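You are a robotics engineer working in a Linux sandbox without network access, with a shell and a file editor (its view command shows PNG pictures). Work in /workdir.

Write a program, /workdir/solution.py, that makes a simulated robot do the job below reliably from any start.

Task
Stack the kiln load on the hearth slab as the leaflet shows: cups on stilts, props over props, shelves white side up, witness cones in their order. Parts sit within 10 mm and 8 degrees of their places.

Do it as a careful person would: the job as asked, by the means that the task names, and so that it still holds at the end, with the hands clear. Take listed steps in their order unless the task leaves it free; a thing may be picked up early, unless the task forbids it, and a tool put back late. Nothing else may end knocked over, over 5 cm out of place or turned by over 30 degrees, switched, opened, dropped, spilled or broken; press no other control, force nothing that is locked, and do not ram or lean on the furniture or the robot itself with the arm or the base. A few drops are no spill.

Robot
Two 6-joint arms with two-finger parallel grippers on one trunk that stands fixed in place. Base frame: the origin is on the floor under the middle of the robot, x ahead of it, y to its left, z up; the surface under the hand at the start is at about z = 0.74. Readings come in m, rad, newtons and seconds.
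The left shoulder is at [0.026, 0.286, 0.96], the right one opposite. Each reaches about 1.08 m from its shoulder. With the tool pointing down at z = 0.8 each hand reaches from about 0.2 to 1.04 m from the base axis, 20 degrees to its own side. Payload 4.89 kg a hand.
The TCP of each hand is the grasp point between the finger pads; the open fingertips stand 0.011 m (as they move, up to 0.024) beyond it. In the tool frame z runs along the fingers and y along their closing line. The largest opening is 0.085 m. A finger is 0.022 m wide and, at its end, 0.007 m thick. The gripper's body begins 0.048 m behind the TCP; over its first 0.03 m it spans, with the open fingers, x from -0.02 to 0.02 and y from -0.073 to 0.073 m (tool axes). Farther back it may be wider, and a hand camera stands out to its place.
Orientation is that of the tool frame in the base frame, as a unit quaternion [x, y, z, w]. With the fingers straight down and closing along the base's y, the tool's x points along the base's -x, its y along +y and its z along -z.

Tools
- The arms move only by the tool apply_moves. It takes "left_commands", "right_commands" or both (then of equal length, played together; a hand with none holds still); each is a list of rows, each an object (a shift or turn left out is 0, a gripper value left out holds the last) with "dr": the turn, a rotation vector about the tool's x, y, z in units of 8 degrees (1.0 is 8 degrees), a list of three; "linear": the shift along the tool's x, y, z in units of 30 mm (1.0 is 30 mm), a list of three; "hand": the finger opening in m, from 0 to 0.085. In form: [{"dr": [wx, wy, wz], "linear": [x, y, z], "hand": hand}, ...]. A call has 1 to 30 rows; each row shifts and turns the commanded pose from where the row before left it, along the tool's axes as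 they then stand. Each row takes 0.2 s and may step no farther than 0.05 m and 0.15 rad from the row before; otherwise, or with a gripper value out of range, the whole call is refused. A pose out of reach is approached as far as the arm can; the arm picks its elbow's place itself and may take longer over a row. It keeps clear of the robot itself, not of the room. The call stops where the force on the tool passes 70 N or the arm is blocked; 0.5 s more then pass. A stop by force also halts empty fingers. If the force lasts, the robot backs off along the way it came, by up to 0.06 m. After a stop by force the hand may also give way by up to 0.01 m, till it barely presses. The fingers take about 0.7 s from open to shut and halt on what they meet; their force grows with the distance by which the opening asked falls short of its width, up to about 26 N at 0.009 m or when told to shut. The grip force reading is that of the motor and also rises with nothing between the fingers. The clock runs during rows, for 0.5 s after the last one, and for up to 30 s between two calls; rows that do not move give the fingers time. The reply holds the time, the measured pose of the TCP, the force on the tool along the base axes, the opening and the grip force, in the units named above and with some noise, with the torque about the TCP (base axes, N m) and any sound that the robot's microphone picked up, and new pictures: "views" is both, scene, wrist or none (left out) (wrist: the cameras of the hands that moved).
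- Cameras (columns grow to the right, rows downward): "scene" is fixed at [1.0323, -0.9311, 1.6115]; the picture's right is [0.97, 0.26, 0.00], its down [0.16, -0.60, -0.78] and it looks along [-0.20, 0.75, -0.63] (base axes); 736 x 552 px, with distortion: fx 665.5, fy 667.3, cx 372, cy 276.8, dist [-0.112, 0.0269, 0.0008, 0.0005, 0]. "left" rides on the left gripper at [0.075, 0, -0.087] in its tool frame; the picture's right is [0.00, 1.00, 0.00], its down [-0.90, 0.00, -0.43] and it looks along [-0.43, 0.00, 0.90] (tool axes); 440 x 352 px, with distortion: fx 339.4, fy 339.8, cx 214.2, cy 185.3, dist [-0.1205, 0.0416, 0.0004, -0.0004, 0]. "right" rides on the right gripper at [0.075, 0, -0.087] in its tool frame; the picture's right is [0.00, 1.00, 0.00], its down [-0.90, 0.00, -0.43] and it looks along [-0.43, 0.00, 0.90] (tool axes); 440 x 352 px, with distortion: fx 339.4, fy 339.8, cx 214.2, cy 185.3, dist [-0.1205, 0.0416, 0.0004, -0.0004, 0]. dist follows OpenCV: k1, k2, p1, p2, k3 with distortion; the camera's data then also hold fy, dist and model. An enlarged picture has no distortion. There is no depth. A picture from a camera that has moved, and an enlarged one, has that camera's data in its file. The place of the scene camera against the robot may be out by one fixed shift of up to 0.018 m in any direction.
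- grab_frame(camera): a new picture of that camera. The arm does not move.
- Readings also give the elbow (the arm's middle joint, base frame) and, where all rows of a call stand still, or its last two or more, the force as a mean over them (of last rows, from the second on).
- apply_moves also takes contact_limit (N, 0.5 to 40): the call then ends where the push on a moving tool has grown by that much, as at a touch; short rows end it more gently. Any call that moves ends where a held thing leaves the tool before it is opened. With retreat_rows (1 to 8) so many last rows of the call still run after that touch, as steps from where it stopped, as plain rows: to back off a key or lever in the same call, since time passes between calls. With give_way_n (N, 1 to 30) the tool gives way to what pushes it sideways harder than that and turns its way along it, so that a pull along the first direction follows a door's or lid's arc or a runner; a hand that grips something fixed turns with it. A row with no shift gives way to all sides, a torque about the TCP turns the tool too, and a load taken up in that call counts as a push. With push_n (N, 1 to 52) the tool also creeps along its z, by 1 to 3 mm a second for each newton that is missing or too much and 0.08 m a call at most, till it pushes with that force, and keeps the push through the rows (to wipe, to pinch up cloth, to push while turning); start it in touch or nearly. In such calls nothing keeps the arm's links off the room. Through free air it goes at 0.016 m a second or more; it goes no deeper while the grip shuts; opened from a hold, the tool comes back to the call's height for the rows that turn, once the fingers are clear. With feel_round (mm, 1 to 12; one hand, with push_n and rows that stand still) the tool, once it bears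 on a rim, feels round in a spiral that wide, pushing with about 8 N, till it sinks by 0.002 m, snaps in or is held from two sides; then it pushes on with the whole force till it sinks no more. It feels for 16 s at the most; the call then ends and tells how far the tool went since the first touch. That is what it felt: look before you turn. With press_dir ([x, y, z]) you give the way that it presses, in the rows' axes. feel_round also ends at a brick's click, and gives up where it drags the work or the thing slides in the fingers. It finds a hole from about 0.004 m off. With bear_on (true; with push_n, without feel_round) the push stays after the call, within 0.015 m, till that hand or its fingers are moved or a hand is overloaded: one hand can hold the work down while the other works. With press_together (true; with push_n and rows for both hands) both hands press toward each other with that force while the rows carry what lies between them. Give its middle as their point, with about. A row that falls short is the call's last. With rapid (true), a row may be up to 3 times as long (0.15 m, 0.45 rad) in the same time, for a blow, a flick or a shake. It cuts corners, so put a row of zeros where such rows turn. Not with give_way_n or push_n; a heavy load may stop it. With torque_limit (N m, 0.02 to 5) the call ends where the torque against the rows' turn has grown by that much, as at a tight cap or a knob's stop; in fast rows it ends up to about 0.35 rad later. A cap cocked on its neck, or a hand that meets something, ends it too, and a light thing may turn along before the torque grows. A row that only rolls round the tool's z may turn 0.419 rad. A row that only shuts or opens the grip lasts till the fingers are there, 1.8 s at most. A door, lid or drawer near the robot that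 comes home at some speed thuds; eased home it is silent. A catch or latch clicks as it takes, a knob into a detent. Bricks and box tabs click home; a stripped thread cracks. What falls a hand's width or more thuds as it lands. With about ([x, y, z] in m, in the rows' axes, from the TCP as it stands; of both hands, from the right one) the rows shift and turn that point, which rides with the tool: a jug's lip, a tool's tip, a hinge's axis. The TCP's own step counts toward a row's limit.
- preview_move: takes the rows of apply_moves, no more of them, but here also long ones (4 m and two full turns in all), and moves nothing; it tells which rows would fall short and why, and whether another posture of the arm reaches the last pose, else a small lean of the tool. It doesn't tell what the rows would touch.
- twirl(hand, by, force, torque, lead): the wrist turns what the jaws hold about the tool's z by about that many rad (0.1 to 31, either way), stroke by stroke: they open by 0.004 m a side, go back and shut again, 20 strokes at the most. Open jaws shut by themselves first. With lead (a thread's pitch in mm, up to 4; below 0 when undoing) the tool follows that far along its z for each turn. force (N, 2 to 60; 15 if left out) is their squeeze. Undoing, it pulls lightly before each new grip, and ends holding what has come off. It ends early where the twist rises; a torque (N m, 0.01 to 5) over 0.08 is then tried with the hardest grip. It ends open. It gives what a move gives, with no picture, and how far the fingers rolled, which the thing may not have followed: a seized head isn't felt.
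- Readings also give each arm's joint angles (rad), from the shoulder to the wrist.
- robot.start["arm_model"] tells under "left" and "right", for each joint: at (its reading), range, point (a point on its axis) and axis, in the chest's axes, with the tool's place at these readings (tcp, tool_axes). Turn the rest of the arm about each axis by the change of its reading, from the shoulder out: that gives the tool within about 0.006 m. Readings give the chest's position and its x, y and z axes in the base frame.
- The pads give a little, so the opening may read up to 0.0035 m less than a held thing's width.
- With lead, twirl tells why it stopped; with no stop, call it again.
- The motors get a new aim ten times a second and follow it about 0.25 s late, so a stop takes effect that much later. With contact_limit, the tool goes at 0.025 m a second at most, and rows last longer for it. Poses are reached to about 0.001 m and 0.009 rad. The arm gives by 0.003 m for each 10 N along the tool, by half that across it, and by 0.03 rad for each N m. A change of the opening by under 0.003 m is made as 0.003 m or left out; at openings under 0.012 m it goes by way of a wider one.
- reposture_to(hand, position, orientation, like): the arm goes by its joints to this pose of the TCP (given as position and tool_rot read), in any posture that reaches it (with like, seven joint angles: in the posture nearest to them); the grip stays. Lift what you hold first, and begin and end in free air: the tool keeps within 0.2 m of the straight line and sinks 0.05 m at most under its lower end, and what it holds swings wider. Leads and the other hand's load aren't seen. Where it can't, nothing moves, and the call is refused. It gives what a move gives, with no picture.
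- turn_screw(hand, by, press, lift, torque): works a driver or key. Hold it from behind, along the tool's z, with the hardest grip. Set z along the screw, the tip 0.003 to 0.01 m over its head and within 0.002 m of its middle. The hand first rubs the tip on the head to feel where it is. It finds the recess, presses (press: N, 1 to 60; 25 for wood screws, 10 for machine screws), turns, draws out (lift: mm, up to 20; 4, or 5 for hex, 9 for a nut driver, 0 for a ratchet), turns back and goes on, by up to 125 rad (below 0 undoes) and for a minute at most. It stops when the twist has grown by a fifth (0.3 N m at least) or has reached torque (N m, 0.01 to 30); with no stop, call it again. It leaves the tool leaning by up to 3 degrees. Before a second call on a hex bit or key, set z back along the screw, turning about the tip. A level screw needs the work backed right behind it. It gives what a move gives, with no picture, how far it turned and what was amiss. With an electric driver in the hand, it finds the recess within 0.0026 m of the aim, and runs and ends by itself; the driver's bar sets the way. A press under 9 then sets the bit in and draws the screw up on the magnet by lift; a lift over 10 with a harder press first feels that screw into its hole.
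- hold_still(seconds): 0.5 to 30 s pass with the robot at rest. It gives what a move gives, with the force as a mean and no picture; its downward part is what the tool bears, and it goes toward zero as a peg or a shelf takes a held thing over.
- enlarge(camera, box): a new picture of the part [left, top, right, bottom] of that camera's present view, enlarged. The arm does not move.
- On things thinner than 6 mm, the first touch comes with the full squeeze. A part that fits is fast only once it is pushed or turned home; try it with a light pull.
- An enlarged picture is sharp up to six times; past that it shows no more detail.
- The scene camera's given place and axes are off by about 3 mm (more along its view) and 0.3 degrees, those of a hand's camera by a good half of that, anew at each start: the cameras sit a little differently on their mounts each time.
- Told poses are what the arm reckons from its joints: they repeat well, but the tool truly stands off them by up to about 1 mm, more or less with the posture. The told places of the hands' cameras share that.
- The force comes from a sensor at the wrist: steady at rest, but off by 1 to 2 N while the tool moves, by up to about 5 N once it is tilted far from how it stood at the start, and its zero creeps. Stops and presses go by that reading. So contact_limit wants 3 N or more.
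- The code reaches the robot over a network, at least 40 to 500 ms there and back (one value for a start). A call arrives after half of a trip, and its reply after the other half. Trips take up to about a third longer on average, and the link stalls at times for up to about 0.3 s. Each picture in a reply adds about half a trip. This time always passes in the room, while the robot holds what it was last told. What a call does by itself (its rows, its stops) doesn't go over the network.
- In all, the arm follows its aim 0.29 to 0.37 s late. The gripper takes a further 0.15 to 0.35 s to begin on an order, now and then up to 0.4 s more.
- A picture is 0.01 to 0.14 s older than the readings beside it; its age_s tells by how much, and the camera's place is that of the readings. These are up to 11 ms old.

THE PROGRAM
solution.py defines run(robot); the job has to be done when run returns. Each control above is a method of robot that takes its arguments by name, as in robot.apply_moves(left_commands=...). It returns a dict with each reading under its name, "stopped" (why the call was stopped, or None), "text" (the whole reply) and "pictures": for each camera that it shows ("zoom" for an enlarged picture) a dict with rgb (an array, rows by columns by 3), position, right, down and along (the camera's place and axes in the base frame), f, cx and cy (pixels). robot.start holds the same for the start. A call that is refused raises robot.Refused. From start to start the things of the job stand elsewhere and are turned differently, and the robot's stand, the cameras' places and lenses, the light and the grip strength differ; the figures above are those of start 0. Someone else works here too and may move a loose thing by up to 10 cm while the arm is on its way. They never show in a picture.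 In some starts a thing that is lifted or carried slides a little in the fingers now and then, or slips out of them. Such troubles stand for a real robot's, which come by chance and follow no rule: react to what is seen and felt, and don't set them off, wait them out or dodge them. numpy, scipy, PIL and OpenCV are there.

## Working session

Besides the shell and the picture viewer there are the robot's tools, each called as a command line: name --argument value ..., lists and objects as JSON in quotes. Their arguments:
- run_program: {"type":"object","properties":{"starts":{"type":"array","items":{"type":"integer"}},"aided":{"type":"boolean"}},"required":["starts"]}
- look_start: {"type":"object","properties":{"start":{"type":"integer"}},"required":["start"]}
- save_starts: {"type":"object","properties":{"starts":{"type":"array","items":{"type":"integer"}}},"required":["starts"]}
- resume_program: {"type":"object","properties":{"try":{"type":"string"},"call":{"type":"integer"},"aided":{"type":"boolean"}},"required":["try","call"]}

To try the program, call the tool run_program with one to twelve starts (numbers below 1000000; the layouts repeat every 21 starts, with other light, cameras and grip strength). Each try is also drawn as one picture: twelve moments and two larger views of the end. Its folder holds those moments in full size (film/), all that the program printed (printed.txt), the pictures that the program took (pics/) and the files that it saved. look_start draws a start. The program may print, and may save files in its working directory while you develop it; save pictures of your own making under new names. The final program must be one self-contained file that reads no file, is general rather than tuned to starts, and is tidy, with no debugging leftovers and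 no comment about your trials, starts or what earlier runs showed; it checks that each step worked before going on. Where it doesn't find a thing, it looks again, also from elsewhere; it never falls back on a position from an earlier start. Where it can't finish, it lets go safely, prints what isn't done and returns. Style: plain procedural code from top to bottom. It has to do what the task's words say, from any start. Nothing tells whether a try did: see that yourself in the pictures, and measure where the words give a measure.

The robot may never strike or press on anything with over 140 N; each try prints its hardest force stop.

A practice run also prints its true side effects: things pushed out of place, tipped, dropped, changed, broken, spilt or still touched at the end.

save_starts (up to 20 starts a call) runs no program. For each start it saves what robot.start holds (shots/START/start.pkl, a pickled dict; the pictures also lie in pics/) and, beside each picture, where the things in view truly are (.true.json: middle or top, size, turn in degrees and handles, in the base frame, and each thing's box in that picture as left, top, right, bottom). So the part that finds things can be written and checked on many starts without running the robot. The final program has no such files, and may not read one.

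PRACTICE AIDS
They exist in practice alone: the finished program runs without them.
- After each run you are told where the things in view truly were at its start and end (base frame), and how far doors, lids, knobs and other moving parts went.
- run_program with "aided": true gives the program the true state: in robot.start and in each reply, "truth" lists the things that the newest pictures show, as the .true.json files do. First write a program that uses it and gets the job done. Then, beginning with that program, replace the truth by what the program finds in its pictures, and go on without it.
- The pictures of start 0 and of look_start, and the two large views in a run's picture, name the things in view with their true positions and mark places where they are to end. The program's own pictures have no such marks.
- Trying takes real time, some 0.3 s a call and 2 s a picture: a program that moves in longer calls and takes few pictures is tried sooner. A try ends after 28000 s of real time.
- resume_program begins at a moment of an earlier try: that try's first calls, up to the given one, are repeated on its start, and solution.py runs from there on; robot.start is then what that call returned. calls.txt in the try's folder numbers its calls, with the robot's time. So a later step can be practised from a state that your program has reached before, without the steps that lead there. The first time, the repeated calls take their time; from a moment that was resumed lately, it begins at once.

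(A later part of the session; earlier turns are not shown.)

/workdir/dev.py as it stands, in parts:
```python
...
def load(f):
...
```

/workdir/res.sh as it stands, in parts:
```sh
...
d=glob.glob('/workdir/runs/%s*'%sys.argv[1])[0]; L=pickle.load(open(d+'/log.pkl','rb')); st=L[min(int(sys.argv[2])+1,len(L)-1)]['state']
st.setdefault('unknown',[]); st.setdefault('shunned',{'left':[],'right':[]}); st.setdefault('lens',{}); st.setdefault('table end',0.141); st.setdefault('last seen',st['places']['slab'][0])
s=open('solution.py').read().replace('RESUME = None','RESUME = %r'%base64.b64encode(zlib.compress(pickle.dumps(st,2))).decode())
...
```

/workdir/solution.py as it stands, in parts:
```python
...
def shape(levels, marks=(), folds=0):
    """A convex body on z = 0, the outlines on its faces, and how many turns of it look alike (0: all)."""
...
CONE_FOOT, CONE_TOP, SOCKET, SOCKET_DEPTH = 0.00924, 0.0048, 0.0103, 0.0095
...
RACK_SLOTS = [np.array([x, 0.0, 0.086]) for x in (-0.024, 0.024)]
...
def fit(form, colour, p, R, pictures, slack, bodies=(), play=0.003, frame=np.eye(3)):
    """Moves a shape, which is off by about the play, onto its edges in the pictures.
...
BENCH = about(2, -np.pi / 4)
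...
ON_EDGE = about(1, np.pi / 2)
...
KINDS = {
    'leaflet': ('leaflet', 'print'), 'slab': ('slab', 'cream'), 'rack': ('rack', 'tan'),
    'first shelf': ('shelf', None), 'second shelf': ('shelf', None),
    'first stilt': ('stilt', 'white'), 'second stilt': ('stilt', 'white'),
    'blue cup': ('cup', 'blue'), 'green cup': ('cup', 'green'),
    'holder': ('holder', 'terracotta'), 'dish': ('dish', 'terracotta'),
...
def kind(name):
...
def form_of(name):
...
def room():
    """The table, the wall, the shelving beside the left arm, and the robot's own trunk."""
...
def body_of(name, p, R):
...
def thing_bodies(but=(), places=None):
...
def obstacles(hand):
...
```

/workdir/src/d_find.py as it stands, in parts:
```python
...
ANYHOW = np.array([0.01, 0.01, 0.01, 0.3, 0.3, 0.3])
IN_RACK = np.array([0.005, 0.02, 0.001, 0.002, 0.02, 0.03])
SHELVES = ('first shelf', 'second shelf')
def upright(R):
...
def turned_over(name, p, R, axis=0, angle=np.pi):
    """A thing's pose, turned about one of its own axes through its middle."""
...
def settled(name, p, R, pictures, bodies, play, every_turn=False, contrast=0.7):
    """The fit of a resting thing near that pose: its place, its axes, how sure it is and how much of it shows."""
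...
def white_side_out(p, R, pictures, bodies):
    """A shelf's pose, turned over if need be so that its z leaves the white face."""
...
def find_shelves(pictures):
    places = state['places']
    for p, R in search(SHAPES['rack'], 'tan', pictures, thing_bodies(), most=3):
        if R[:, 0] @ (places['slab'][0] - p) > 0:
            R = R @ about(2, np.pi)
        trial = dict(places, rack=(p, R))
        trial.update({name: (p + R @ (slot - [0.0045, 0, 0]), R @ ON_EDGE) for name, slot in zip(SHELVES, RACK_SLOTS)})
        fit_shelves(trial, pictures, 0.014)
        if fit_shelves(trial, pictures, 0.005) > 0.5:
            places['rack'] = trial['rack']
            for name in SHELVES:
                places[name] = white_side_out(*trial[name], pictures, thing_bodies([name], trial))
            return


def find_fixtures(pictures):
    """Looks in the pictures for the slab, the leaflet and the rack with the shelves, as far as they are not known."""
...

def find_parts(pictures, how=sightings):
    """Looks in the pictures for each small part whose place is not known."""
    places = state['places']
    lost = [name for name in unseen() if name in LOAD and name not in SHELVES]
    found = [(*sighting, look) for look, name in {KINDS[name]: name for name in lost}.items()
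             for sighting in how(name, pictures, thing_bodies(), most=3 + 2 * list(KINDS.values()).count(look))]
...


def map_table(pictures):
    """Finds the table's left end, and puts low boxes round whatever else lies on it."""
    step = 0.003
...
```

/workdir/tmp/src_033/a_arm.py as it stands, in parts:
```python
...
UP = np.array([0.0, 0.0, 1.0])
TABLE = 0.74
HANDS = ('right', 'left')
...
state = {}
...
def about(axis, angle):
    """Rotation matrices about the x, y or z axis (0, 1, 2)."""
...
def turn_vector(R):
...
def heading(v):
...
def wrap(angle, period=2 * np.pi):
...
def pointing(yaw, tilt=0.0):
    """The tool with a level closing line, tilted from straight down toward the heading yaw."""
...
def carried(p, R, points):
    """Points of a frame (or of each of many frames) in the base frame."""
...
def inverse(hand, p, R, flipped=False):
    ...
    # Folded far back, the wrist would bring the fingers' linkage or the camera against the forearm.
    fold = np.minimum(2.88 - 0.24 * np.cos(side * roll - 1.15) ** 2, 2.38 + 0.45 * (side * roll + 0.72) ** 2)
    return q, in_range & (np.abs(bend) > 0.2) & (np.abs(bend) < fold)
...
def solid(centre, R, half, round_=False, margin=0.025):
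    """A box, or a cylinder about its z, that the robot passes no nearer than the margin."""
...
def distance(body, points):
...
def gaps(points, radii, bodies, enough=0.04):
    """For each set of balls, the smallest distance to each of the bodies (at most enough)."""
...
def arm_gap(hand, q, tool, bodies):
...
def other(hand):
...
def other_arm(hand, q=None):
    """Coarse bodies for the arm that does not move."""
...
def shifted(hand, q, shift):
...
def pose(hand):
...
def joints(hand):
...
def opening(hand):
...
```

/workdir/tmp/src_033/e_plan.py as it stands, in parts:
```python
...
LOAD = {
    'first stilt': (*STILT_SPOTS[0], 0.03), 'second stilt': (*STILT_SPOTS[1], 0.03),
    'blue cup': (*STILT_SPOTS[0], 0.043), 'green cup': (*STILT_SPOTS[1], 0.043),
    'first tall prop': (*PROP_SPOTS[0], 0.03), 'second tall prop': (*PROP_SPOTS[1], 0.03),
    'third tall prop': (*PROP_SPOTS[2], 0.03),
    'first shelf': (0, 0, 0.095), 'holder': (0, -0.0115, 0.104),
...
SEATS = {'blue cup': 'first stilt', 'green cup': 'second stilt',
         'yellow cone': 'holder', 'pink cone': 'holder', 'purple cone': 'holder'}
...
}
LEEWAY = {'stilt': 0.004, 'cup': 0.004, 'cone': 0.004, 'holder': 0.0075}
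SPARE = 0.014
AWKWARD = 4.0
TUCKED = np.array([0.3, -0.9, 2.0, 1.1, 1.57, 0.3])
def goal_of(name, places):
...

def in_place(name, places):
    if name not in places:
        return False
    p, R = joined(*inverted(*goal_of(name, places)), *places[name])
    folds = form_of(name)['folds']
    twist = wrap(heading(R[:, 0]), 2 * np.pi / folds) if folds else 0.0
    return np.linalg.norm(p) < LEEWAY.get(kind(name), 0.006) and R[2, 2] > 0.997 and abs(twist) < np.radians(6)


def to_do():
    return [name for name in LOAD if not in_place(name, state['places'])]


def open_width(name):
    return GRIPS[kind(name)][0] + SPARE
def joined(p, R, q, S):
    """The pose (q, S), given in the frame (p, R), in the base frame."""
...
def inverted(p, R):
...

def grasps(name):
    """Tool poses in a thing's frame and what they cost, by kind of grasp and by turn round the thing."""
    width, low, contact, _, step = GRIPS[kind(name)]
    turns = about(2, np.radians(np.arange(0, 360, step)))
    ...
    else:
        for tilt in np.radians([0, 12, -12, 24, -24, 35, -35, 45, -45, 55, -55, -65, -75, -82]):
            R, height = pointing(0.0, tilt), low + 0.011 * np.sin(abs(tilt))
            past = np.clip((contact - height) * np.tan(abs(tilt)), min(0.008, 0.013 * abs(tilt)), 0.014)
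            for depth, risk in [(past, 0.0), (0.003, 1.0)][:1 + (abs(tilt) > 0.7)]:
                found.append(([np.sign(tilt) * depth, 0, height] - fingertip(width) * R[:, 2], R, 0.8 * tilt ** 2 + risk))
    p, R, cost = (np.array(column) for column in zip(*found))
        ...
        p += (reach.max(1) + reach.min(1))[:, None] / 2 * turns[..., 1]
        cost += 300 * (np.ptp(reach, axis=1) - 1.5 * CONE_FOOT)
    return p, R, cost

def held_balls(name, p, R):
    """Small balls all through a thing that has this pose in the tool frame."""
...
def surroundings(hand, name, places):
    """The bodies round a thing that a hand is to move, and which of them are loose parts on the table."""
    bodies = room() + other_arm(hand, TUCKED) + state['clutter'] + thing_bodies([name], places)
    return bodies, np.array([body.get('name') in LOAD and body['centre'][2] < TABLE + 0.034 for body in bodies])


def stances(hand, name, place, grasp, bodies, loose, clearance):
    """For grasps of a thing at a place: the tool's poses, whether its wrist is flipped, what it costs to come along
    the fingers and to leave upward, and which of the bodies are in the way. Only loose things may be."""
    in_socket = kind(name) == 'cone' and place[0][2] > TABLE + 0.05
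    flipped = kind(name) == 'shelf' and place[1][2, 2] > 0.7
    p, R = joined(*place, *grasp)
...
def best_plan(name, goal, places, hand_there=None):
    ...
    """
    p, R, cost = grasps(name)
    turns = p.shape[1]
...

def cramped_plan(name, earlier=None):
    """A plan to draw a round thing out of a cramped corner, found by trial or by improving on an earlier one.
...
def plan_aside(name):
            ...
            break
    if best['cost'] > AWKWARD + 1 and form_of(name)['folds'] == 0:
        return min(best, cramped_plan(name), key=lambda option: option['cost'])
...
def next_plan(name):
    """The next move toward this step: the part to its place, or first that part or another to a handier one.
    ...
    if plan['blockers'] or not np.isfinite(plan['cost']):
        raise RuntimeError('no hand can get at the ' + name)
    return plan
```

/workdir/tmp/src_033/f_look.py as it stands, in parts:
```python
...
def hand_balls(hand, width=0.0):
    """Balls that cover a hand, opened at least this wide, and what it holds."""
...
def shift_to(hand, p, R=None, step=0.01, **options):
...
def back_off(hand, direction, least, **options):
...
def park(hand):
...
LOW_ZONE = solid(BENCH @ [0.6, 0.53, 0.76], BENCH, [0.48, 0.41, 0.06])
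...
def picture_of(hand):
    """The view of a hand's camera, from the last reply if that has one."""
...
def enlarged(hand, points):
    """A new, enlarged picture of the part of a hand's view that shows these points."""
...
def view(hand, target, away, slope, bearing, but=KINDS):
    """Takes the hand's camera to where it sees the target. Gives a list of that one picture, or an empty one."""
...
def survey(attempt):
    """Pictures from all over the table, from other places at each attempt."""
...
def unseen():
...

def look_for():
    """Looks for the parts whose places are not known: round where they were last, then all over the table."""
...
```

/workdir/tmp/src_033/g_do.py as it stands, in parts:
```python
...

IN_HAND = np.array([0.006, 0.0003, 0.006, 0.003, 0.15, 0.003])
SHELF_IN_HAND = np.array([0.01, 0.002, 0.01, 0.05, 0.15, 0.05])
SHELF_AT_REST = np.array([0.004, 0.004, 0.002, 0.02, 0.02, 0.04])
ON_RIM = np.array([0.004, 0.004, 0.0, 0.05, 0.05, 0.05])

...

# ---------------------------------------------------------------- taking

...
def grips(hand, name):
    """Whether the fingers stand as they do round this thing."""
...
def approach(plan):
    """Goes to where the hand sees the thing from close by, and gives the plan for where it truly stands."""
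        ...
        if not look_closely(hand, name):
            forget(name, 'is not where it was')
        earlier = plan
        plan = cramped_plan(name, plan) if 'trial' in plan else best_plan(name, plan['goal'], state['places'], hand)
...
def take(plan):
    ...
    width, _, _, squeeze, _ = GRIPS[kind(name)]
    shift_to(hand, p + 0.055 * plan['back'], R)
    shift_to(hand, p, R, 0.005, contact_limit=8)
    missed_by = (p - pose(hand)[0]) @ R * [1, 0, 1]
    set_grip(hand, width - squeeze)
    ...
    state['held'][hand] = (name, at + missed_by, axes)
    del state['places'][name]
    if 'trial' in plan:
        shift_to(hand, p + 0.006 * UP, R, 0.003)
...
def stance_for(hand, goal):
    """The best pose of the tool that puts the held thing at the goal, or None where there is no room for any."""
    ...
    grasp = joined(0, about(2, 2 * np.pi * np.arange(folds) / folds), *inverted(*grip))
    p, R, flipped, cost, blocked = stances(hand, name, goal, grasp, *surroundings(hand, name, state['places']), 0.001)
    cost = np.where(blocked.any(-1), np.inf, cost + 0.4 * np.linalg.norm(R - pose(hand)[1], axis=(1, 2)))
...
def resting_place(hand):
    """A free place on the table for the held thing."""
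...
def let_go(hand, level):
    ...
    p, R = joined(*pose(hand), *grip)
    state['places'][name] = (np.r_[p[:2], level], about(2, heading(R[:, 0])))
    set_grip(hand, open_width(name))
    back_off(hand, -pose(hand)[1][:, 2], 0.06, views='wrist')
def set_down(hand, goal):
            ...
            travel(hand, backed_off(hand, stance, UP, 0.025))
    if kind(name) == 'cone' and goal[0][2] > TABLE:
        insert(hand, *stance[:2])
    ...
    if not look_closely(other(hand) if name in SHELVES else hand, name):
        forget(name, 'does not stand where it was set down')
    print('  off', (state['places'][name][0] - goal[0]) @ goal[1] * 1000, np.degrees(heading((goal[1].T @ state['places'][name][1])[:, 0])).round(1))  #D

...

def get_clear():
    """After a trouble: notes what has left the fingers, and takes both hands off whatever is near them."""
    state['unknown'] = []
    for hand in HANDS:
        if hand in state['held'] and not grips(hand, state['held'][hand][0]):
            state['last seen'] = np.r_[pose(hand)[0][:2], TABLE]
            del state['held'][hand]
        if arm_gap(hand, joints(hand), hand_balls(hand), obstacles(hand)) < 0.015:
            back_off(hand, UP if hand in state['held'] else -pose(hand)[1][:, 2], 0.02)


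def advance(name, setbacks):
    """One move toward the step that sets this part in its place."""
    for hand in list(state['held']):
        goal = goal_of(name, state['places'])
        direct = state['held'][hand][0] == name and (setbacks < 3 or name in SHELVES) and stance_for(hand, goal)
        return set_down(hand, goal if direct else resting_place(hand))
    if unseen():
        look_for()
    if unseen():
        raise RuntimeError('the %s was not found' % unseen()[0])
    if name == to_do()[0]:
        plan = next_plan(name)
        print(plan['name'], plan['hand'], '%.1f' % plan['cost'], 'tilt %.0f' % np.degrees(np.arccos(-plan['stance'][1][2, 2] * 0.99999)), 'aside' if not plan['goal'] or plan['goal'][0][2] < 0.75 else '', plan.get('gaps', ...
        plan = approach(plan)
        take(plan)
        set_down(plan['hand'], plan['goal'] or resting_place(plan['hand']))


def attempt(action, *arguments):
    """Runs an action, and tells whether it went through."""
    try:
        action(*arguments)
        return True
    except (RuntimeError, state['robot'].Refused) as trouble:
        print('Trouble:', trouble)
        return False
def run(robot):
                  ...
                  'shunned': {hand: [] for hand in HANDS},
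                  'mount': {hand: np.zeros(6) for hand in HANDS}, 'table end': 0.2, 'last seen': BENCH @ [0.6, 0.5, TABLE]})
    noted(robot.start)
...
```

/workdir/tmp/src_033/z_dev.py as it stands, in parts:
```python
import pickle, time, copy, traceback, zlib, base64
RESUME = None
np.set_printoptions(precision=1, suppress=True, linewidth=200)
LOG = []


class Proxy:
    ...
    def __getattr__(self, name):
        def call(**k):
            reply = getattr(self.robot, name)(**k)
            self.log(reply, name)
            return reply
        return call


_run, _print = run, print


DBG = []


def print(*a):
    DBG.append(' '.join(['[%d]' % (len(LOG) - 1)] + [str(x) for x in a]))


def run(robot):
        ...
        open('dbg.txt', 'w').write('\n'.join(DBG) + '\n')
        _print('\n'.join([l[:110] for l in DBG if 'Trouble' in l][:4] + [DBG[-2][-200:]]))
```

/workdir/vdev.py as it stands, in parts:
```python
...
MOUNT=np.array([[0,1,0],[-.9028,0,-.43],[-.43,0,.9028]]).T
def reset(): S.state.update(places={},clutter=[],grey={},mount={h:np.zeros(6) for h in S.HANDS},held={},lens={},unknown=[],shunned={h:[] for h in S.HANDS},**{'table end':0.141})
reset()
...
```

View /workdir/tmp/a.png

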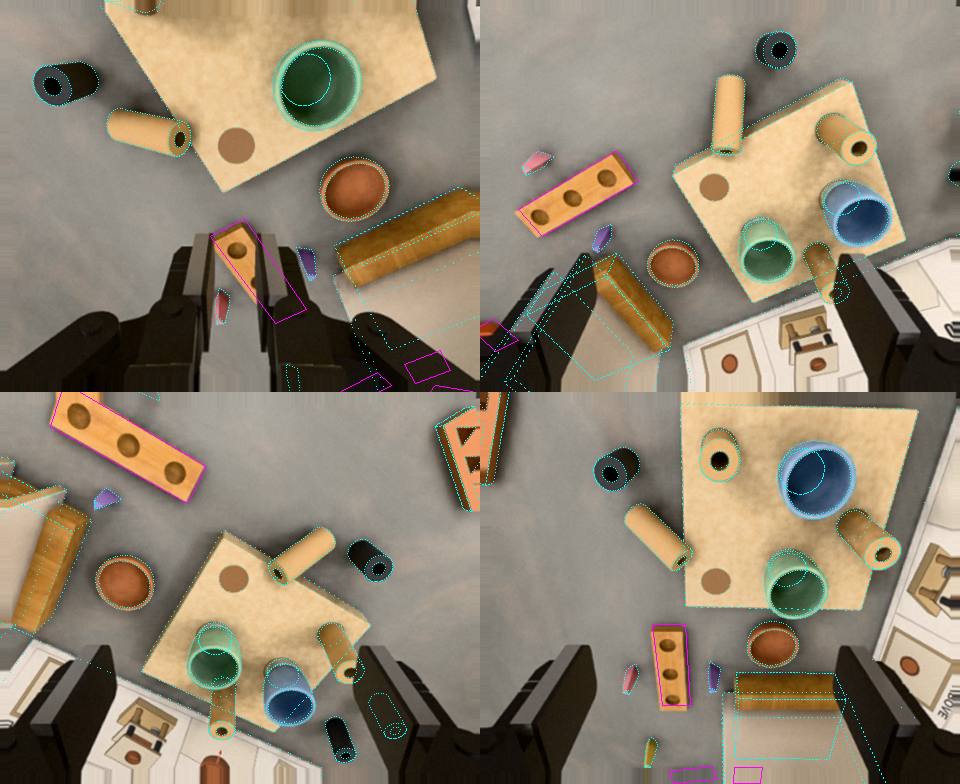

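```bash
cd /workdir && python3 - <<'E'
s=open('src/d_find.py').read()
a=s.index('def find_parts'); b=s.index('def map_table')
s=s[:a]+'''def has_room(name, p, R):
    """Whether a thing could be at that pose without being inside another. Cups, the holder and the rack are hollow."""
    middle = body_of(name, p, R)['centre']
    points = middle + 0.6 * (carried(p, R, form_of(name)['rough']) - middle)
    return all(distance(body, np.r_[points, [middle]]).min() > 0 for body in thing_bodies([name])
               if kind(body['name']) not in ('cup', 'dish', 'holder', 'rack') or kind(body['name']) == kind(name))


def find_parts(pictures, how=sightings, sure=0.5):
    """Looks in the pictures for each small part whose place is not known."""
    lost = [name for name in unseen() if name in LOAD and name not in SHELVES]
    found = [(*sighting, look) for look, name in {KINDS[name]: name for name in lost}.items()
             for sighting in how(name, pictures, thing_bodies(), most=3 + 2 * list(KINDS.values()).count(look))]
    for score, p, R, look in sorted(found, key=lambda sighting: -sighting[0]):
        name = next((name for name in lost if KINDS[name] == look and name in unseen()), None)
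        if name and score > sure and has_room(name, p, R):
            if how is not sightings or all(distance(body, body_of(name, p, R)['centre']) > 0.004 for body in thing_bodies()):
                state['places'][name] = (p, R)
                if state['lost']: print('   found', name, how.__name__, '%.2f' % score, 1000 * body_of(name, p, R)['centre'], 'tilt %.0f' % np.degrees(np.arccos(0.99999 * R[2, 2])))  #D


def find_shelf(name, pictures):
    """Looks for a shelf in the rack, on the load, and under the place where it was last."""
    p, R = state['lost'][name]
    guesses = [(p - drop * UP, R) for drop in np.arange(0, 0.1, 0.02)] + [goal_of(name, state['places'])]
    guesses += [joined(*state['places']['rack'], slot - [0.0045, 0, 0], ON_EDGE) for slot in RACK_SLOTS]
    fits = []
    for p, R in guesses:
        for play in (0.012, 0.004):
            p, R, quality, visible = fit(form_of(name), None, p, R, pictures, ANYHOW, thing_bodies(['rack']), play)
        fits.append((quality * (visible > 0.3) * has_room(name, p, R), p, R))
    quality, p, R = max(fits, key=lambda option: option[0])
    print('   shelf %.2f' % quality, 1000 * p)  #D
    if quality > 0.5:
        state['places'][name] = white_side_out(p, R, pictures, thing_bodies())


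def measured(name, pictures, play=0.004):
    """The fit of a thing near its known place: its place, its axes, how sure it is and how much of it shows."""
    place, bodies = state['places'][name], thing_bodies([name])
    if name in SHELVES:
        return fit(form_of(name), None, *place, pictures, SHELF_AT_REST, bodies, play)
    return settled(name, *place, pictures, bodies, play, contrast=0.25)


def forget(name):
    state['lost'][name] = state['places'].pop(name)


def note_place(name, p, R):
    """Notes where a thing stands, and that what is seated in it has gone along."""
    places = state['places']
    for part in seated_in(name, places):
        places[part] = joined(p, R, *joined(*inverted(*places[name]), *places[part]))
    places[name] = (p, R)


def check_places(pictures):
    """Forgets each known thing that should show well in the pictures and does not, and notes those that have shifted."""
    for name in [name for name in ['slab', *LOAD] if name in state['places']]:
        p, R, quality, visible = measured(name, pictures)
        if visible > 0.4 and (quality < 0.5 or np.linalg.norm(p - state['places'][name][0]) > 0.003): print('   check', name, '%.2f %.2f' % (quality, visible), 1000 * (p - state['places'][name][0]))  #D
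        if visible > 0.7 and quality < 0.2:
            forget(name)
        elif visible > 0.7 and quality > 0.6 and np.linalg.norm(p - state['places'][name][0]) > 0.003:
            note_place(name, p, R)


'''+s[b:]
s=s.replace("IN_RACK = np","SHELF_AT_REST = np.array([0.004, 0.004, 0.002, 0.02, 0.02, 0.04])\nIN_RACK = np",1)
open('src/d_find.py','w').write(s)

s=open('src/e_plan.py').read()
s=s.replace('''def in_place(name, places):
    if name not in places:
        return False
    p, R = joined(*inverted(*goal_of(name, places)), *places[name])
    folds = form_of(name)['folds']
    twist = wrap(heading(R[:, 0]), 2 * np.pi / folds) if folds else 0.0
    return np.linalg.norm(p) < LEEWAY.get(kind(name), 0.006) and R[2, 2] > 0.997 and abs(twist) < np.radians(6)
''','''def in_place(name, places):
    if name not in places or 'slab' not in places:
        return False
    p, R = joined(*inverted(*goal_of(name, places)), *places[name])
    folds = form_of(name)['folds']
    twist = abs(wrap(heading(R[:, 0]), 2 * np.pi / folds)) if folds else 0.0
    off = np.linalg.norm(p) + (name == 'holder') * 0.015 * twist
    return off < LEEWAY.get(kind(name), 0.006) and R[2, 2] > 0.997 and twist < np.radians(6)


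def seated_in(name, places):
    return [part for part, seat in SEATS.items() if seat == name and part in places and np.linalg.norm(
        joined(*places[seat], np.subtract(LOAD[part], LOAD[seat]), np.eye(3))[0] - places[part][0]) < 0.006]
''')
s=s.replace('''def grasps(name):
    """Tool poses in a thing's frame and what they cost, by kind of grasp and by turn round the thing."""
''','''def grasps(name, square, strayed):
    """Tool poses in a thing's frame and what they cost, by kind of grasp and by turn round the thing.

    A cone turns in the fingers unless it is held square. A thing that has strayed may have to be taken higher up.
    """
''')
s=s.replace('''        for tilt in np.radians([0, 12, -12, 24, -24, 35, -35, 45, -45, 55, -55, -65, -75, -82]):
            R, height = pointing(0.0, tilt), low + 0.011 * np.sin(abs(tilt))
''','''        rises = [0.0] + strayed * HIGHER.get(kind(name), [])
        for rise, tilt in product(rises, np.radians([0, 12, -12, 24, -24, 35, -35, 45, -45, 55, -55, -65, -75, -82])):
            R, height = pointing(0.0, tilt), low + rise + 0.011 * np.sin(abs(tilt))
''')
s=s.replace("0.8 * tilt ** 2 + risk))","0.8 * tilt ** 2 + risk + 100 * rise))")
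s=s.replace("        cost += 300 * (np.ptp(reach, axis=1) - 1.5 * CONE_FOOT)\n","""        skew = np.ptp(reach, axis=1) - 1.5 * CONE_FOOT
        cost += np.where(square & (skew > 0.0001), np.inf, 300 * skew)
""")
s=s.replace("LEEWAY = {","HIGHER = {'tall prop': [0.017], 'short prop': [0.012], 'cup': [0.012], 'cone': [0.007]}\nLEEWAY = {")
s=s.replace('''    """The bodies round a thing that a hand is to move, and which of them are loose parts on the table."""
    bodies = room() + other_arm(hand, TUCKED) + state['clutter'] + thing_bodies([name], places)
    return bodies, np.array([body.get('name') in LOAD and body['centre'][2] < TABLE + 0.034 for body in bodies])


def stances(hand, name, place, grasp, bodies, loose, clearance):''','''    """The bodies round a thing that a hand is to move, and which of them are small parts not yet in their places."""
    along = seated_in(name, places) if name == 'holder' and name in places else []
    bodies = room() + other_arm(hand, TUCKED) + state['clutter'] + thing_bodies([name] + along, places)
    loose = [part for part in LOAD if part not in SHELVES and not in_place(part, places)]
    return bodies, np.array([body.get('name') in loose for body in bodies])


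def is_socket(name, goal):
    return kind(name) == 'cone' and goal[0][2] > TABLE + 0.05


def stances(hand, name, place, grasp, bodies, loose, clearance, in_socket=False):''')
s=s.replace("    in_socket = kind(name) == 'cone' and place[0][2] > TABLE + 0.05\n","")
a=s.index("    p, R, cost = grasps(name)"); b=s.index('def cramped_plan')
s=s[:a]+'''    at, axes = places[name]
    p, R, cost = grasps(name, is_socket(name, goal), at[2] > TABLE + 0.002 or not upright(axes))
    ends = [(at, axes)] + ([turned_over(name, at, axes)] if 'prop' in name and not upright(axes) else [])
    turns = p.shape[1]
    period = max(1, turns // (form_of(name)['folds'] or turns))
    alike = (np.arange(turns)[:, None] - np.arange(turns)) % period == 0
    best, clearance = {'cost': np.inf, 'blockers': []}, 0.003 if hand_there else 0.005
    for hand, place in product([hand_there] if hand_there else HANDS, ends):
        extra = 0.8 * (hand == 'left')
        if best['cost'] < extra:
            continue
        bodies, loose = surroundings(hand, name, places)
        loose &= not hand_there
        tool, axes, flipped, taking, hits = stances(hand, name, place, (p, R), bodies, loose, clearance)
        leaving, more_hits = stances(hand, name, goal, (p, R), bodies, loose, clearance, is_socket(name, goal))[3:]
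        if hand_there:
            taking += 0.5 * np.linalg.norm(axes - pose(hand)[1], axis=(-1, -2))
        total = np.where(alike, extra + (cost + taking)[:, :, None] + leaving[:, None], np.inf)
        k, i, j = np.unravel_index(total.argmin(), total.shape)
        if total[k, i, j] < best['cost']:
            filled = held_balls(name, *goal)
            in_the_way = hits[k, i] | more_hits[k, j] | loose & (gaps(filled[:, :3], filled[:, 3], bodies) < 0.002)
            best = {'cost': total[k, i, j], 'name': name, 'goal': goal, 'hand': hand, 'grasp': (p[k, i], R[k, i]),
                    'stance': (tool[k, i], axes[k, i], flipped), 'back': -axes[k, i, :, 2], 'width': open_width(name),
                    'blockers': [bodies[n]['name'] for n in np.flatnonzero(in_the_way)]}
    return best


'''+s[b:]
s=s.replace("    if best['cost'] > AWKWARD + 1 and form_of(name)['folds'] == 0:","    if best['cost'] > AWKWARD + 1 and form_of(name)['folds'] == 0 and upright(places[name][1]):")
s=s.replace("2.88 - 0.24 *","2.88 - 0.32 *")
open('src/e_plan.py','w').write(s)
s=open('src/a_arm.py').read()
s=s.replace("2.88 - 0.24 *","2.88 - 0.32 *")
open('src/a_arm.py','w').write(s)

s=open('src/f_look.py').read()
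a=s.index('def look_for')
s=s[:a]+'''def unsafe_zones():
    """Where a part may stand or lie while its place is not known."""
    slab = state['places'].get('slab') or state['lost']['slab']
    return [LOW_ZONE, solid(slab[0] + 0.1 * UP, slab[1], [0.11, 0.11, 0.11])] if unseen() else []


def take_stock():
    """Checks the things round the last lost part, or else round the load. Then looks for all that are missing,
    from other sides and at last all over the table."""
    pictures = []
    for attempt in range(4):
        state['unknown'] = unsafe_zones()
        park('left')
        spot = (state['lost'][unseen()[-1]] if unseen() and unseen()[-1] in state['lost'] else state['places']['slab'])[0]
        on_load = 'slab' in state['places'] and np.linalg.norm((spot - state['places']['slab'][0])[:2]) < 0.12
        target = np.r_[spot[:2], TABLE + (0.07 if on_load else 0.01)]
        if attempt < 2:
            new = [picture for bearing in ((45, -25, 115), (170, 80, 10, -80))[attempt]
                   for picture in view('right', target, 0.38 - 0.06 * attempt, 58 + 8 * attempt, bearing)]
        else:
            new = survey(attempt + 1)
        pictures = pictures[:7] + new
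        check_places(new)
        find_fixtures(pictures)
        for name in set(SHELVES) & set(unseen()):
            find_shelf(name, pictures)
        find_parts(pictures)
        find_parts(pictures, fallen_sightings, 0.65 - 0.05 * attempt)
        print('   looked', attempt, unseen())  #D
        if not unseen():
            break
    state['unknown'] = unsafe_zones()
'''
open('src/f_look.py','w').write(s)

s=open('src/g_do.py').read()
a=s.index('IN_HAND = '); b=s.index('# ---------------------------------------------------------------- taking')
s=s[:a]+'''IN_HAND = np.array([0.001, 0.0003, 0.001, 0.003, 0.06, 0.003])
SHELF_IN_HAND = np.array([0.01, 0.002, 0.01, 0.05, 0.15, 0.05])
ON_RIM = np.array([0.004, 0.004, 0.0, 0.05, 0.05, 0.05])


def look_closely(hand, name, sure=0.4):
    """Measures where a thing in front of the hand's camera stands. Tells whether it is there."""
    p, R, quality, _ = measured(name, [picture_of(hand)])
    if kind(name) in ('cone', 'stilt', 'holder') and quality > 0.3:
        zoom = enlarged(hand, carried(p, R, form_of(name)['rough']))
        p, R, quality, _ = settled(name, p, R, [zoom], thing_bodies([name]), 0.001, upright(R), contrast=0.25)
    print('  look %.2f' % quality, (p - state['places'][name][0]) * 1000, np.degrees(turn_vector(R @ state['places'][name][1].T)))  #D
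    if quality > sure:
        note_place(name, p, R)
    return quality > sure


def look_at_held(hand):
    """Measures whether the thing has slid or turned in the fingers."""
    name, *grip = state['held'][hand]
    tool, form = pose(hand), form_of(name)
    p, R = joined(*tool, *grip)
    if name in SHELVES:
        pictures = view(other(hand), p, 0.36, 55, -10, ())
        at, axes, quality, _ = fit(form, None, p, R, pictures, SHELF_IN_HAND, (), 0.005, tool[1])
    else:
        picture = picture_of(hand)
        fits = [fit(form, KINDS[name][1], p - slide * UP, R, [dict(picture, free=picture['inside'])], IN_HAND, (), 0.0015, tool[1])
                for slide in np.arange(0, 0.03, 0.003)]
        at, axes, quality, _ = max(fits, key=lambda option: option[2] + 0.2 * (option is fits[0]))
    slid = np.linalg.norm(at - p) > 0.003 or np.linalg.norm(turn_vector(axes @ R.T)) > 0.06
    print('  held %.2f' % quality, slid, (at - p) @ tool[1] * 1000, np.degrees(turn_vector(axes @ R.T)) @ tool[1], 'open %.1f' % (1000 * opening(hand)))  #D
    if quality > 0.4 and (slid or name in SHELVES):
        state['held'][hand] = (name, *joined(*inverted(*tool), at, axes))


'''+s[b:]
s=s.replace('''            forget(name, 'is not where it was')
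''','''            forget(name)
            raise RuntimeError('the %s is not where it was' % name)
''')
s=s.replace('''        forget(name, 'does not stand where it was set down')
''','''        forget(name)
        raise RuntimeError('the %s does not stand where it was set down' % name)
''')
s=s.replace('''    shift_to(hand, p + 0.055 * plan['back'], R)
    shift_to(hand, p, R, 0.005, contact_limit=8)
''','''    shift_to(hand, p + 0.05 * plan['back'], R, views='wrist')
    at, _, quality, _ = measured(name, [picture_of(hand)])
    print('  again %.2f' % quality, 1000 * (at - state['places'][name][0]))  #D
    if quality < 0.25 or np.linalg.norm(at - state['places'][name][0]) > 0.005:
        forget(name)
        raise RuntimeError('the %s has moved' % name)
    shift_to(hand, p, R, 0.005, contact_limit=8)
''')
s=s.replace('''    del state['places'][name]
''','''    places = state['places']
    state['riders'] = {part: joined(*inverted(*places[name]), *places.pop(part)) for part in seated_in(name, places)}
    forget(name)
''')
s=s.replace('''    state['places'][name] = (np.r_[p[:2], level], about(2, heading(R[:, 0])))
''','''    place = state['places'][name] = (np.r_[p[:2], level], about(2, heading(R[:, 0])))
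    state['places'].update({part: joined(*place, *seat) for part, seat in state['riders'].items()})
''')
s=s.replace("*surroundings(hand, name, state['places']), 0.001)","*surroundings(hand, name, state['places']), 0.001,\n                                           is_socket(name, goal))")
s=s.replace("kind(name) == 'cone' and goal[0][2] > TABLE:","is_socket(name, goal):")
a=s.index('def get_clear'); b=s.index('def attempt')
s=s[:a]+'''def get_clear():
    """After a trouble: notes what has left the fingers, and takes both hands off whatever may be near them."""
    for hand in HANDS:
        if hand in state['held'] and not grips(hand, state['held'][hand][0]):
            name, *grip = state['held'].pop(hand)
            state['lost'].update(dict.fromkeys([name, *state['riders']], joined(*pose(hand), *grip)))
        for zones, way in (([], UP if hand in state['held'] else -pose(hand)[1][:, 2]), (unsafe_zones(), UP)):
            state['unknown'] = zones
            if arm_gap(hand, joints(hand), hand_balls(hand), obstacles(hand)) < 0.015:
                back_off(hand, way, 0.02)


def advance(name, setbacks):
    """One move toward the step that sets this part in its place."""
    if state['held']:
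        state['unknown'] = []
        (hand, (part, *_)), = state['held'].items()
        goal = goal_of(name, state['places'])
        direct = part == name and (setbacks < 3 or name in SHELVES) and stance_for(hand, goal)
        set_down(hand, goal if direct else resting_place(hand))
    elif unseen():
        take_stock()
        if unseen():
            raise LookupError('the %s was not found' % unseen()[0])
        return
    else:
        plan = next_plan(name)
        print(plan['name'], plan['hand'], '%.1f' % plan['cost'], 'tilt %.0f' % np.degrees(np.arccos(-plan['stance'][1][2, 2] * 0.99999)), 'aside' if not plan['goal'] or plan['goal'][0][2] < 0.75 else '', plan.get('gaps', ''))  #D
        plan = approach(plan)
        take(plan)
        set_down(plan['hand'], plan['goal'] or resting_place(plan['hand']))
    if in_place(name, state['places']) and (not to_do() or to_do()[0] in SHELVES):
        take_stock()


'''+s[b:]
s=s.replace("raise LookupError","raise RuntimeError")
s=s.replace("'table end': 0.2, 'last seen': BENCH @ [0.6, 0.5, TABLE]})","'table end': 0.2, 'lost': {}, 'riders': {}})")
open('src/g_do.py','w').write(s)

s=open('src/z_dev.py').read()
s=s.replace('''        def call(**k):
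            reply = getattr(self.robot, name)(**k)
''','''        def call(**k):
            hand = next((h for h in state.get('held', {}) if h + '_commands' in k), None)
            drop = False
            if DROP and hand and 'contact_limit' not in k and sys._getframe(2).f_code.co_name == 'follow':
                part, rows = state['held'][hand][0], k[hand + '_commands']
                if any(w in part for w in DROP) and part not in DROPPED and len(rows) > 6:
                    DROPPED.append(part)
                    if LUCK.random() < DROP_SHARE:
                        drop, n = True, LUCK.integers(0, len(rows) - 1)
                        rows = rows[:n + 3]
                        rows[n] = dict(rows[n], hand=min(0.085, opening(hand) + 0.012))
                        k[hand + '_commands'] = rows
            reply = getattr(self.robot, name)(**k)
            if drop:
                reply = dict(reply, stopped='TEST DROP ' + part)
''')
s=s.replace("RESUME = None\n","RESUME = None\nimport sys\nDROP, DROP_SHARE, DROPPED, LUCK = (), 0.5, [], np.random.default_rng()\n")
s=s.replace("if 'Trouble' in l][:4]","if 'Trouble' in l and 'TEST' not in l][:4]")
open('src/z_dev.py','w').write(s)
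s=open('vdev.py').read()
s=s.replace("lens={},unknown=[],","lens={},unknown=[],lost={},riders={},")
open('vdev.py','w').write(s)
s=open('res.sh').read()
s=s.replace("st.setdefault('unknown',[]);","st.setdefault('unknown',[]); st.setdefault('lost',{}); st.setdefault('riders',{});").replace("; st.setdefault('last seen',st['places']['slab'][0])","")
open('res.sh','w').write(s)
E
./mk.sh z_dev; grep -n "last seen\|look_for" solution.py; sed -i "s/^DROP, DROP_SHARE, DROPPED, LUCK = (), 0.5/DROP, DROP_SHARE, DROPPED, LUCK = ('stilt','cup','prop','holder','dish'), 0.5/" solution.py; grep -n "^DROP" solution.py
```

```text
1869:DROP, DROP_SHARE, DROPPED, LUCK = ('stilt','cup','prop','holder','dish'), 0.5, [], np.random.default_rng()
```

run_program --starts '[84,91,94]' --aided true

```text
start 84: the program ran to its end; ended at 180 s after 46 calls; force stops 0; side effects: none; picture: runs/038_start84/film.png
truly, at the start (base frame, m): hearth slab middle [0.806, 0.039, 0.755], turned -46.0 degrees; tall kiln prop middle [0.677, 0.266, 0.772], turned 133.0 degrees; short kiln prop middle [0.731, 0.203, 0.765], turned 157.0 degrees; tall kiln prop middle [0.745, 0.379, 0.772], turned 122.0 degrees; short kiln prop middle [0.671, 0.178, 0.765], turned 41.0 degrees; tall kiln prop middle [0.566, 0.27, 0.772], turned 167.0 degrees; short kiln prop middle [0.673, -0.029, 0.765], turned 67.0 degrees; kiln stilt middle [0.627, 0.126, 0.746], turned -160.0 degrees; chalky espresso cup middle [0.648, 0.346, 0.761], turned 104.0 degrees; kiln stilt middle [0.539, 0.092, 0.746], turned 114.0 degrees; chalky espresso cup middle [0.744, -0.095, 0.761], turned -66.0 degrees; kiln shelf middle [0.994, -0.11, 0.826], turned 135.0 degrees; kiln shelf middle [1.028,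 -0.144, 0.826], turned 135.0 degrees; cone holder middle [0.572, -0.092, 0.746], turned 107.0 degrees; witness cone middle [0.936, -0.315, 0.76], turned 172.0 degrees; witness cone middle [0.832, -0.219, 0.76], turned -96.0 degrees
truly, at the end (base frame, m): hearth slab middle [0.806, 0.039, 0.755], turned -46.0 degrees; tall kiln prop middle [0.677, 0.266, 0.772], turned 133.0 degrees; short kiln prop middle [0.731, 0.203, 0.765], turned 157.0 degrees; tall kiln prop middle [0.745, 0.379, 0.772], turned 122.0 degrees; short kiln prop middle [0.671, 0.178, 0.765], turned 41.0 degrees; tall kiln prop middle [0.566, 0.27, 0.772], turned 167.0 degrees; short kiln prop middle [0.673, -0.029, 0.765], turned 67.0 degrees; kiln stilt middle [0.782, 0.076, 0.776], turned 152.0 degrees; chalky espresso cup middle [0.648, 0.346, 0.761], turned 104.0 degrees; kiln stilt middle [0.539, 0.092, 0.746], turned 114.0 degrees; chalky espresso cup middle [0.744, -0.095, 0.761], turned -66.0 degrees; kiln shelf middle [0.994, -0.11, 0.826], turned 135.0 degrees; kiln shelf middle [1.028, -0.144, 0.826], turned 135.0 degrees; cone holder middle [0.572, -0.092, 0.746], turned 107.0 degrees; witness cone middle [0.936, -0.315, 0.76], turned 172.0 degrees; witness cone middle [0.832, -0.219, 0.76], turned -96.0 degrees
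ne 1146, in grasps
    rises = [0.0] + strayed * HIGHER.get(kind(name), [])
                    ~~~~~~~~^~~~~~~~~~~~~~~~~~~~~~~~~~~~
TypeError: can't multiply sequence by non-int of type 'numpy.bool'

start 91: the program ran to its end; ended at 372 s after 98 calls; force stops 0; side effects: none; picture: runs/038_start91/film.png
truly, at the start (base frame, m): hearth slab middle [0.806, 0.028, 0.755], turned -45.0 degrees; tall kiln prop middle [0.695, 0.103, 0.772], turned -145.0 degrees; short kiln prop middle [0.723, -0.079, 0.765], turned -160.0 degrees; tall kiln prop middle [0.52, 0.138, 0.772], turned 48.0 degrees; short kiln prop middle [0.624, 0.024, 0.765], turned -161.0 degrees; tall kiln prop middle [0.636, 0.257, 0.772], turned 30.0 degrees; short kiln prop middle [0.767, 0.186, 0.765], turned -90.0 degrees; kiln stilt middle [0.591, 0.087, 0.746], turned 65.0 degrees; chalky espresso cup middle [0.59, 0.188, 0.761], turned 118.0 degrees; kiln stilt middle [0.712, 0.384, 0.746], turned 121.0 degrees; chalky espresso cup middle [0.636, -0.076, 0.761], turned -38.0 degrees; kiln shelf middle [1.002, -0.125, 0.826], turned 135.0 degrees; kiln shelf middle [1.033, -0.161, 0.826], turned 135.0 degrees; cone holder middle [0.672, -0.152, 0.746], turned -136.0 degrees; witness cone middle [0.949, -0.248, 0.76], turned 109.0 degrees; witness cone middle [0.728, 0.161, 0.76], turned 89.0 degrees
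truly, at the end (base frame, m): hearth slab middle [0.806, 0.028, 0.755], turned -45.0 degrees; tall kiln prop middle [0.498, 0.063, 0.772], turned -136.0 degrees; short kiln prop middle [0.723, -0.079, 0.765], turned -160.0 degrees; tall kiln prop middle [0.52, 0.138, 0.772], turned 48.0 degrees; short kiln prop middle [0.624, 0.024, 0.765], turned -161.0 degrees; tall kiln prop middle [0.636, 0.257, 0.772], turned 30.0 degrees; short kiln prop middle [0.769, 0.19, 0.765], turned -83.0 degrees; kiln stilt middle [0.841, 0.002, 0.776], turned 77.0 degrees; chalky espresso cup middle [0.753, 0.14, 0.761], turned -95.0 degrees; kiln stilt middle [0.785, 0.048, 0.776], turned -176.0 degrees; chalky espresso cup middle [0.636, -0.076, 0.761], turned -38.0 degrees; kiln shelf middle [1.002, -0.125, 0.826], turned 135.0 degrees; kiln shelf middle [1.033, -0.161, 0.826], turned 135.0 degrees; cone holder middle [0.672, -0.152, 0.746], turned -136.0 degrees; witness cone middle [0.949, -0.248, 0.76], turned 109.0 degrees; witness cone middle [0.727, 0.162, 0.76], turned 85.0 degrees
[70] Trouble: the blue cup is not where it was
[85] Trouble: the blue cup is not where it was
[90] Trouble: the blue cup is not where it was
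[95] Trouble: the blue cup is not where it was
 cup, green cup, first tall prop, second tall prop, third tall prop, first shelf, holder, yellow cone, pink cone, purple cone, first short prop, second short prop, third short prop, second shelf, dish

start 94: the program ran to its end; ended at 261 s after 80 calls; force stops 0; side effects: none; picture: runs/038_start94/film.png
truly, at the start (base frame, m): hearth slab middle [0.796, 0.033, 0.755], turned -50.0 degrees; tall kiln prop middle [0.628, 0.132, 0.772], turned -115.0 degrees; short kiln prop middle [0.692, 0.163, 0.765], turned 148.0 degrees; tall kiln prop middle [0.683, 0.221, 0.772], turned 37.0 degrees; short kiln prop middle [0.475, 0.08, 0.765], turned -61.0 degrees; tall kiln prop middle [0.723, 0.316, 0.772], turned 152.0 degrees; short kiln prop middle [0.558, 0.129, 0.765], turned 19.0 degrees; kiln stilt middle [0.65, -0.02, 0.746], turned 18.0 degrees; chalky espresso cup middle [0.538, -0.022, 0.761], turned 79.0 degrees; kiln stilt middle [0.604, 0.218, 0.746], turned 169.0 degrees; chalky espresso cup middle [0.633, 0.35, 0.761], turned 163.0 degrees; kiln shelf middle [0.942, -0.061, 0.826], turned 135.0 degrees; kiln shelf middle [0.97, -0.099, 0.826], turned 135.0 degrees; cone holder middle [0.735, -0.245, 0.746], turned 88.0 degrees; witness cone middle [0.623, -0.117, 0.76], turned -129.0 degrees; witness cone middle [0.649, -0.141, 0.76], turned 179.0 degrees
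truly, at the end (base frame, m): hearth slab middle [0.796, 0.033, 0.755], turned -50.0 degrees; tall kiln prop middle [0.628, 0.132, 0.772], turned -115.0 degrees; short kiln prop middle [0.692, 0.163, 0.765], turned 148.0 degrees; tall kiln prop middle [0.683, 0.221, 0.772], turned 37.0 degrees; short kiln prop middle [0.475, 0.08, 0.765], turned -61.0 degrees; tall kiln prop middle [0.723, 0.316, 0.772], turned 152.0 degrees; short kiln prop middle [0.558, 0.129, 0.765], turned 19.0 degrees; kiln stilt middle [0.825, 0.006, 0.776], turned 71.0 degrees; chalky espresso cup middle [0.771, 0.07, 0.804], turned 80.0 degrees; kiln stilt middle [0.773, 0.07, 0.776], turned -171.0 degrees; kiln shelf middle [0.942, -0.061, 0.826], turned -83.0 degrees; kiln shelf middle [0.97, -0.099, 0.826], turned -83.0 degrees; cone holder middle [0.735, -0.245, 0.746], turned 88.0 degrees; witness cone middle [0.623, -0.117, 0.76], turned -129.0 degrees; witness cone middle [0.649, -0.141, 0.76], turned 179.0 degrees; witness cone middle [0.59, 0.047, 0.76], turned 28.0 degrees
[28] Trouble: a move was stopped: stopped in row 5 (right hand): the held thing left the tool; the commanded p
ne 1146, in grasps
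    rises = [0.0] + strayed * HIGHER.get(kind(name), [])
                    ~~~~~~~~^~~~~~~~~~~~~~~~~~~~~~~~~~~~
TypeError: can't multiply sequence by non-int of type 'numpy.bool'
```

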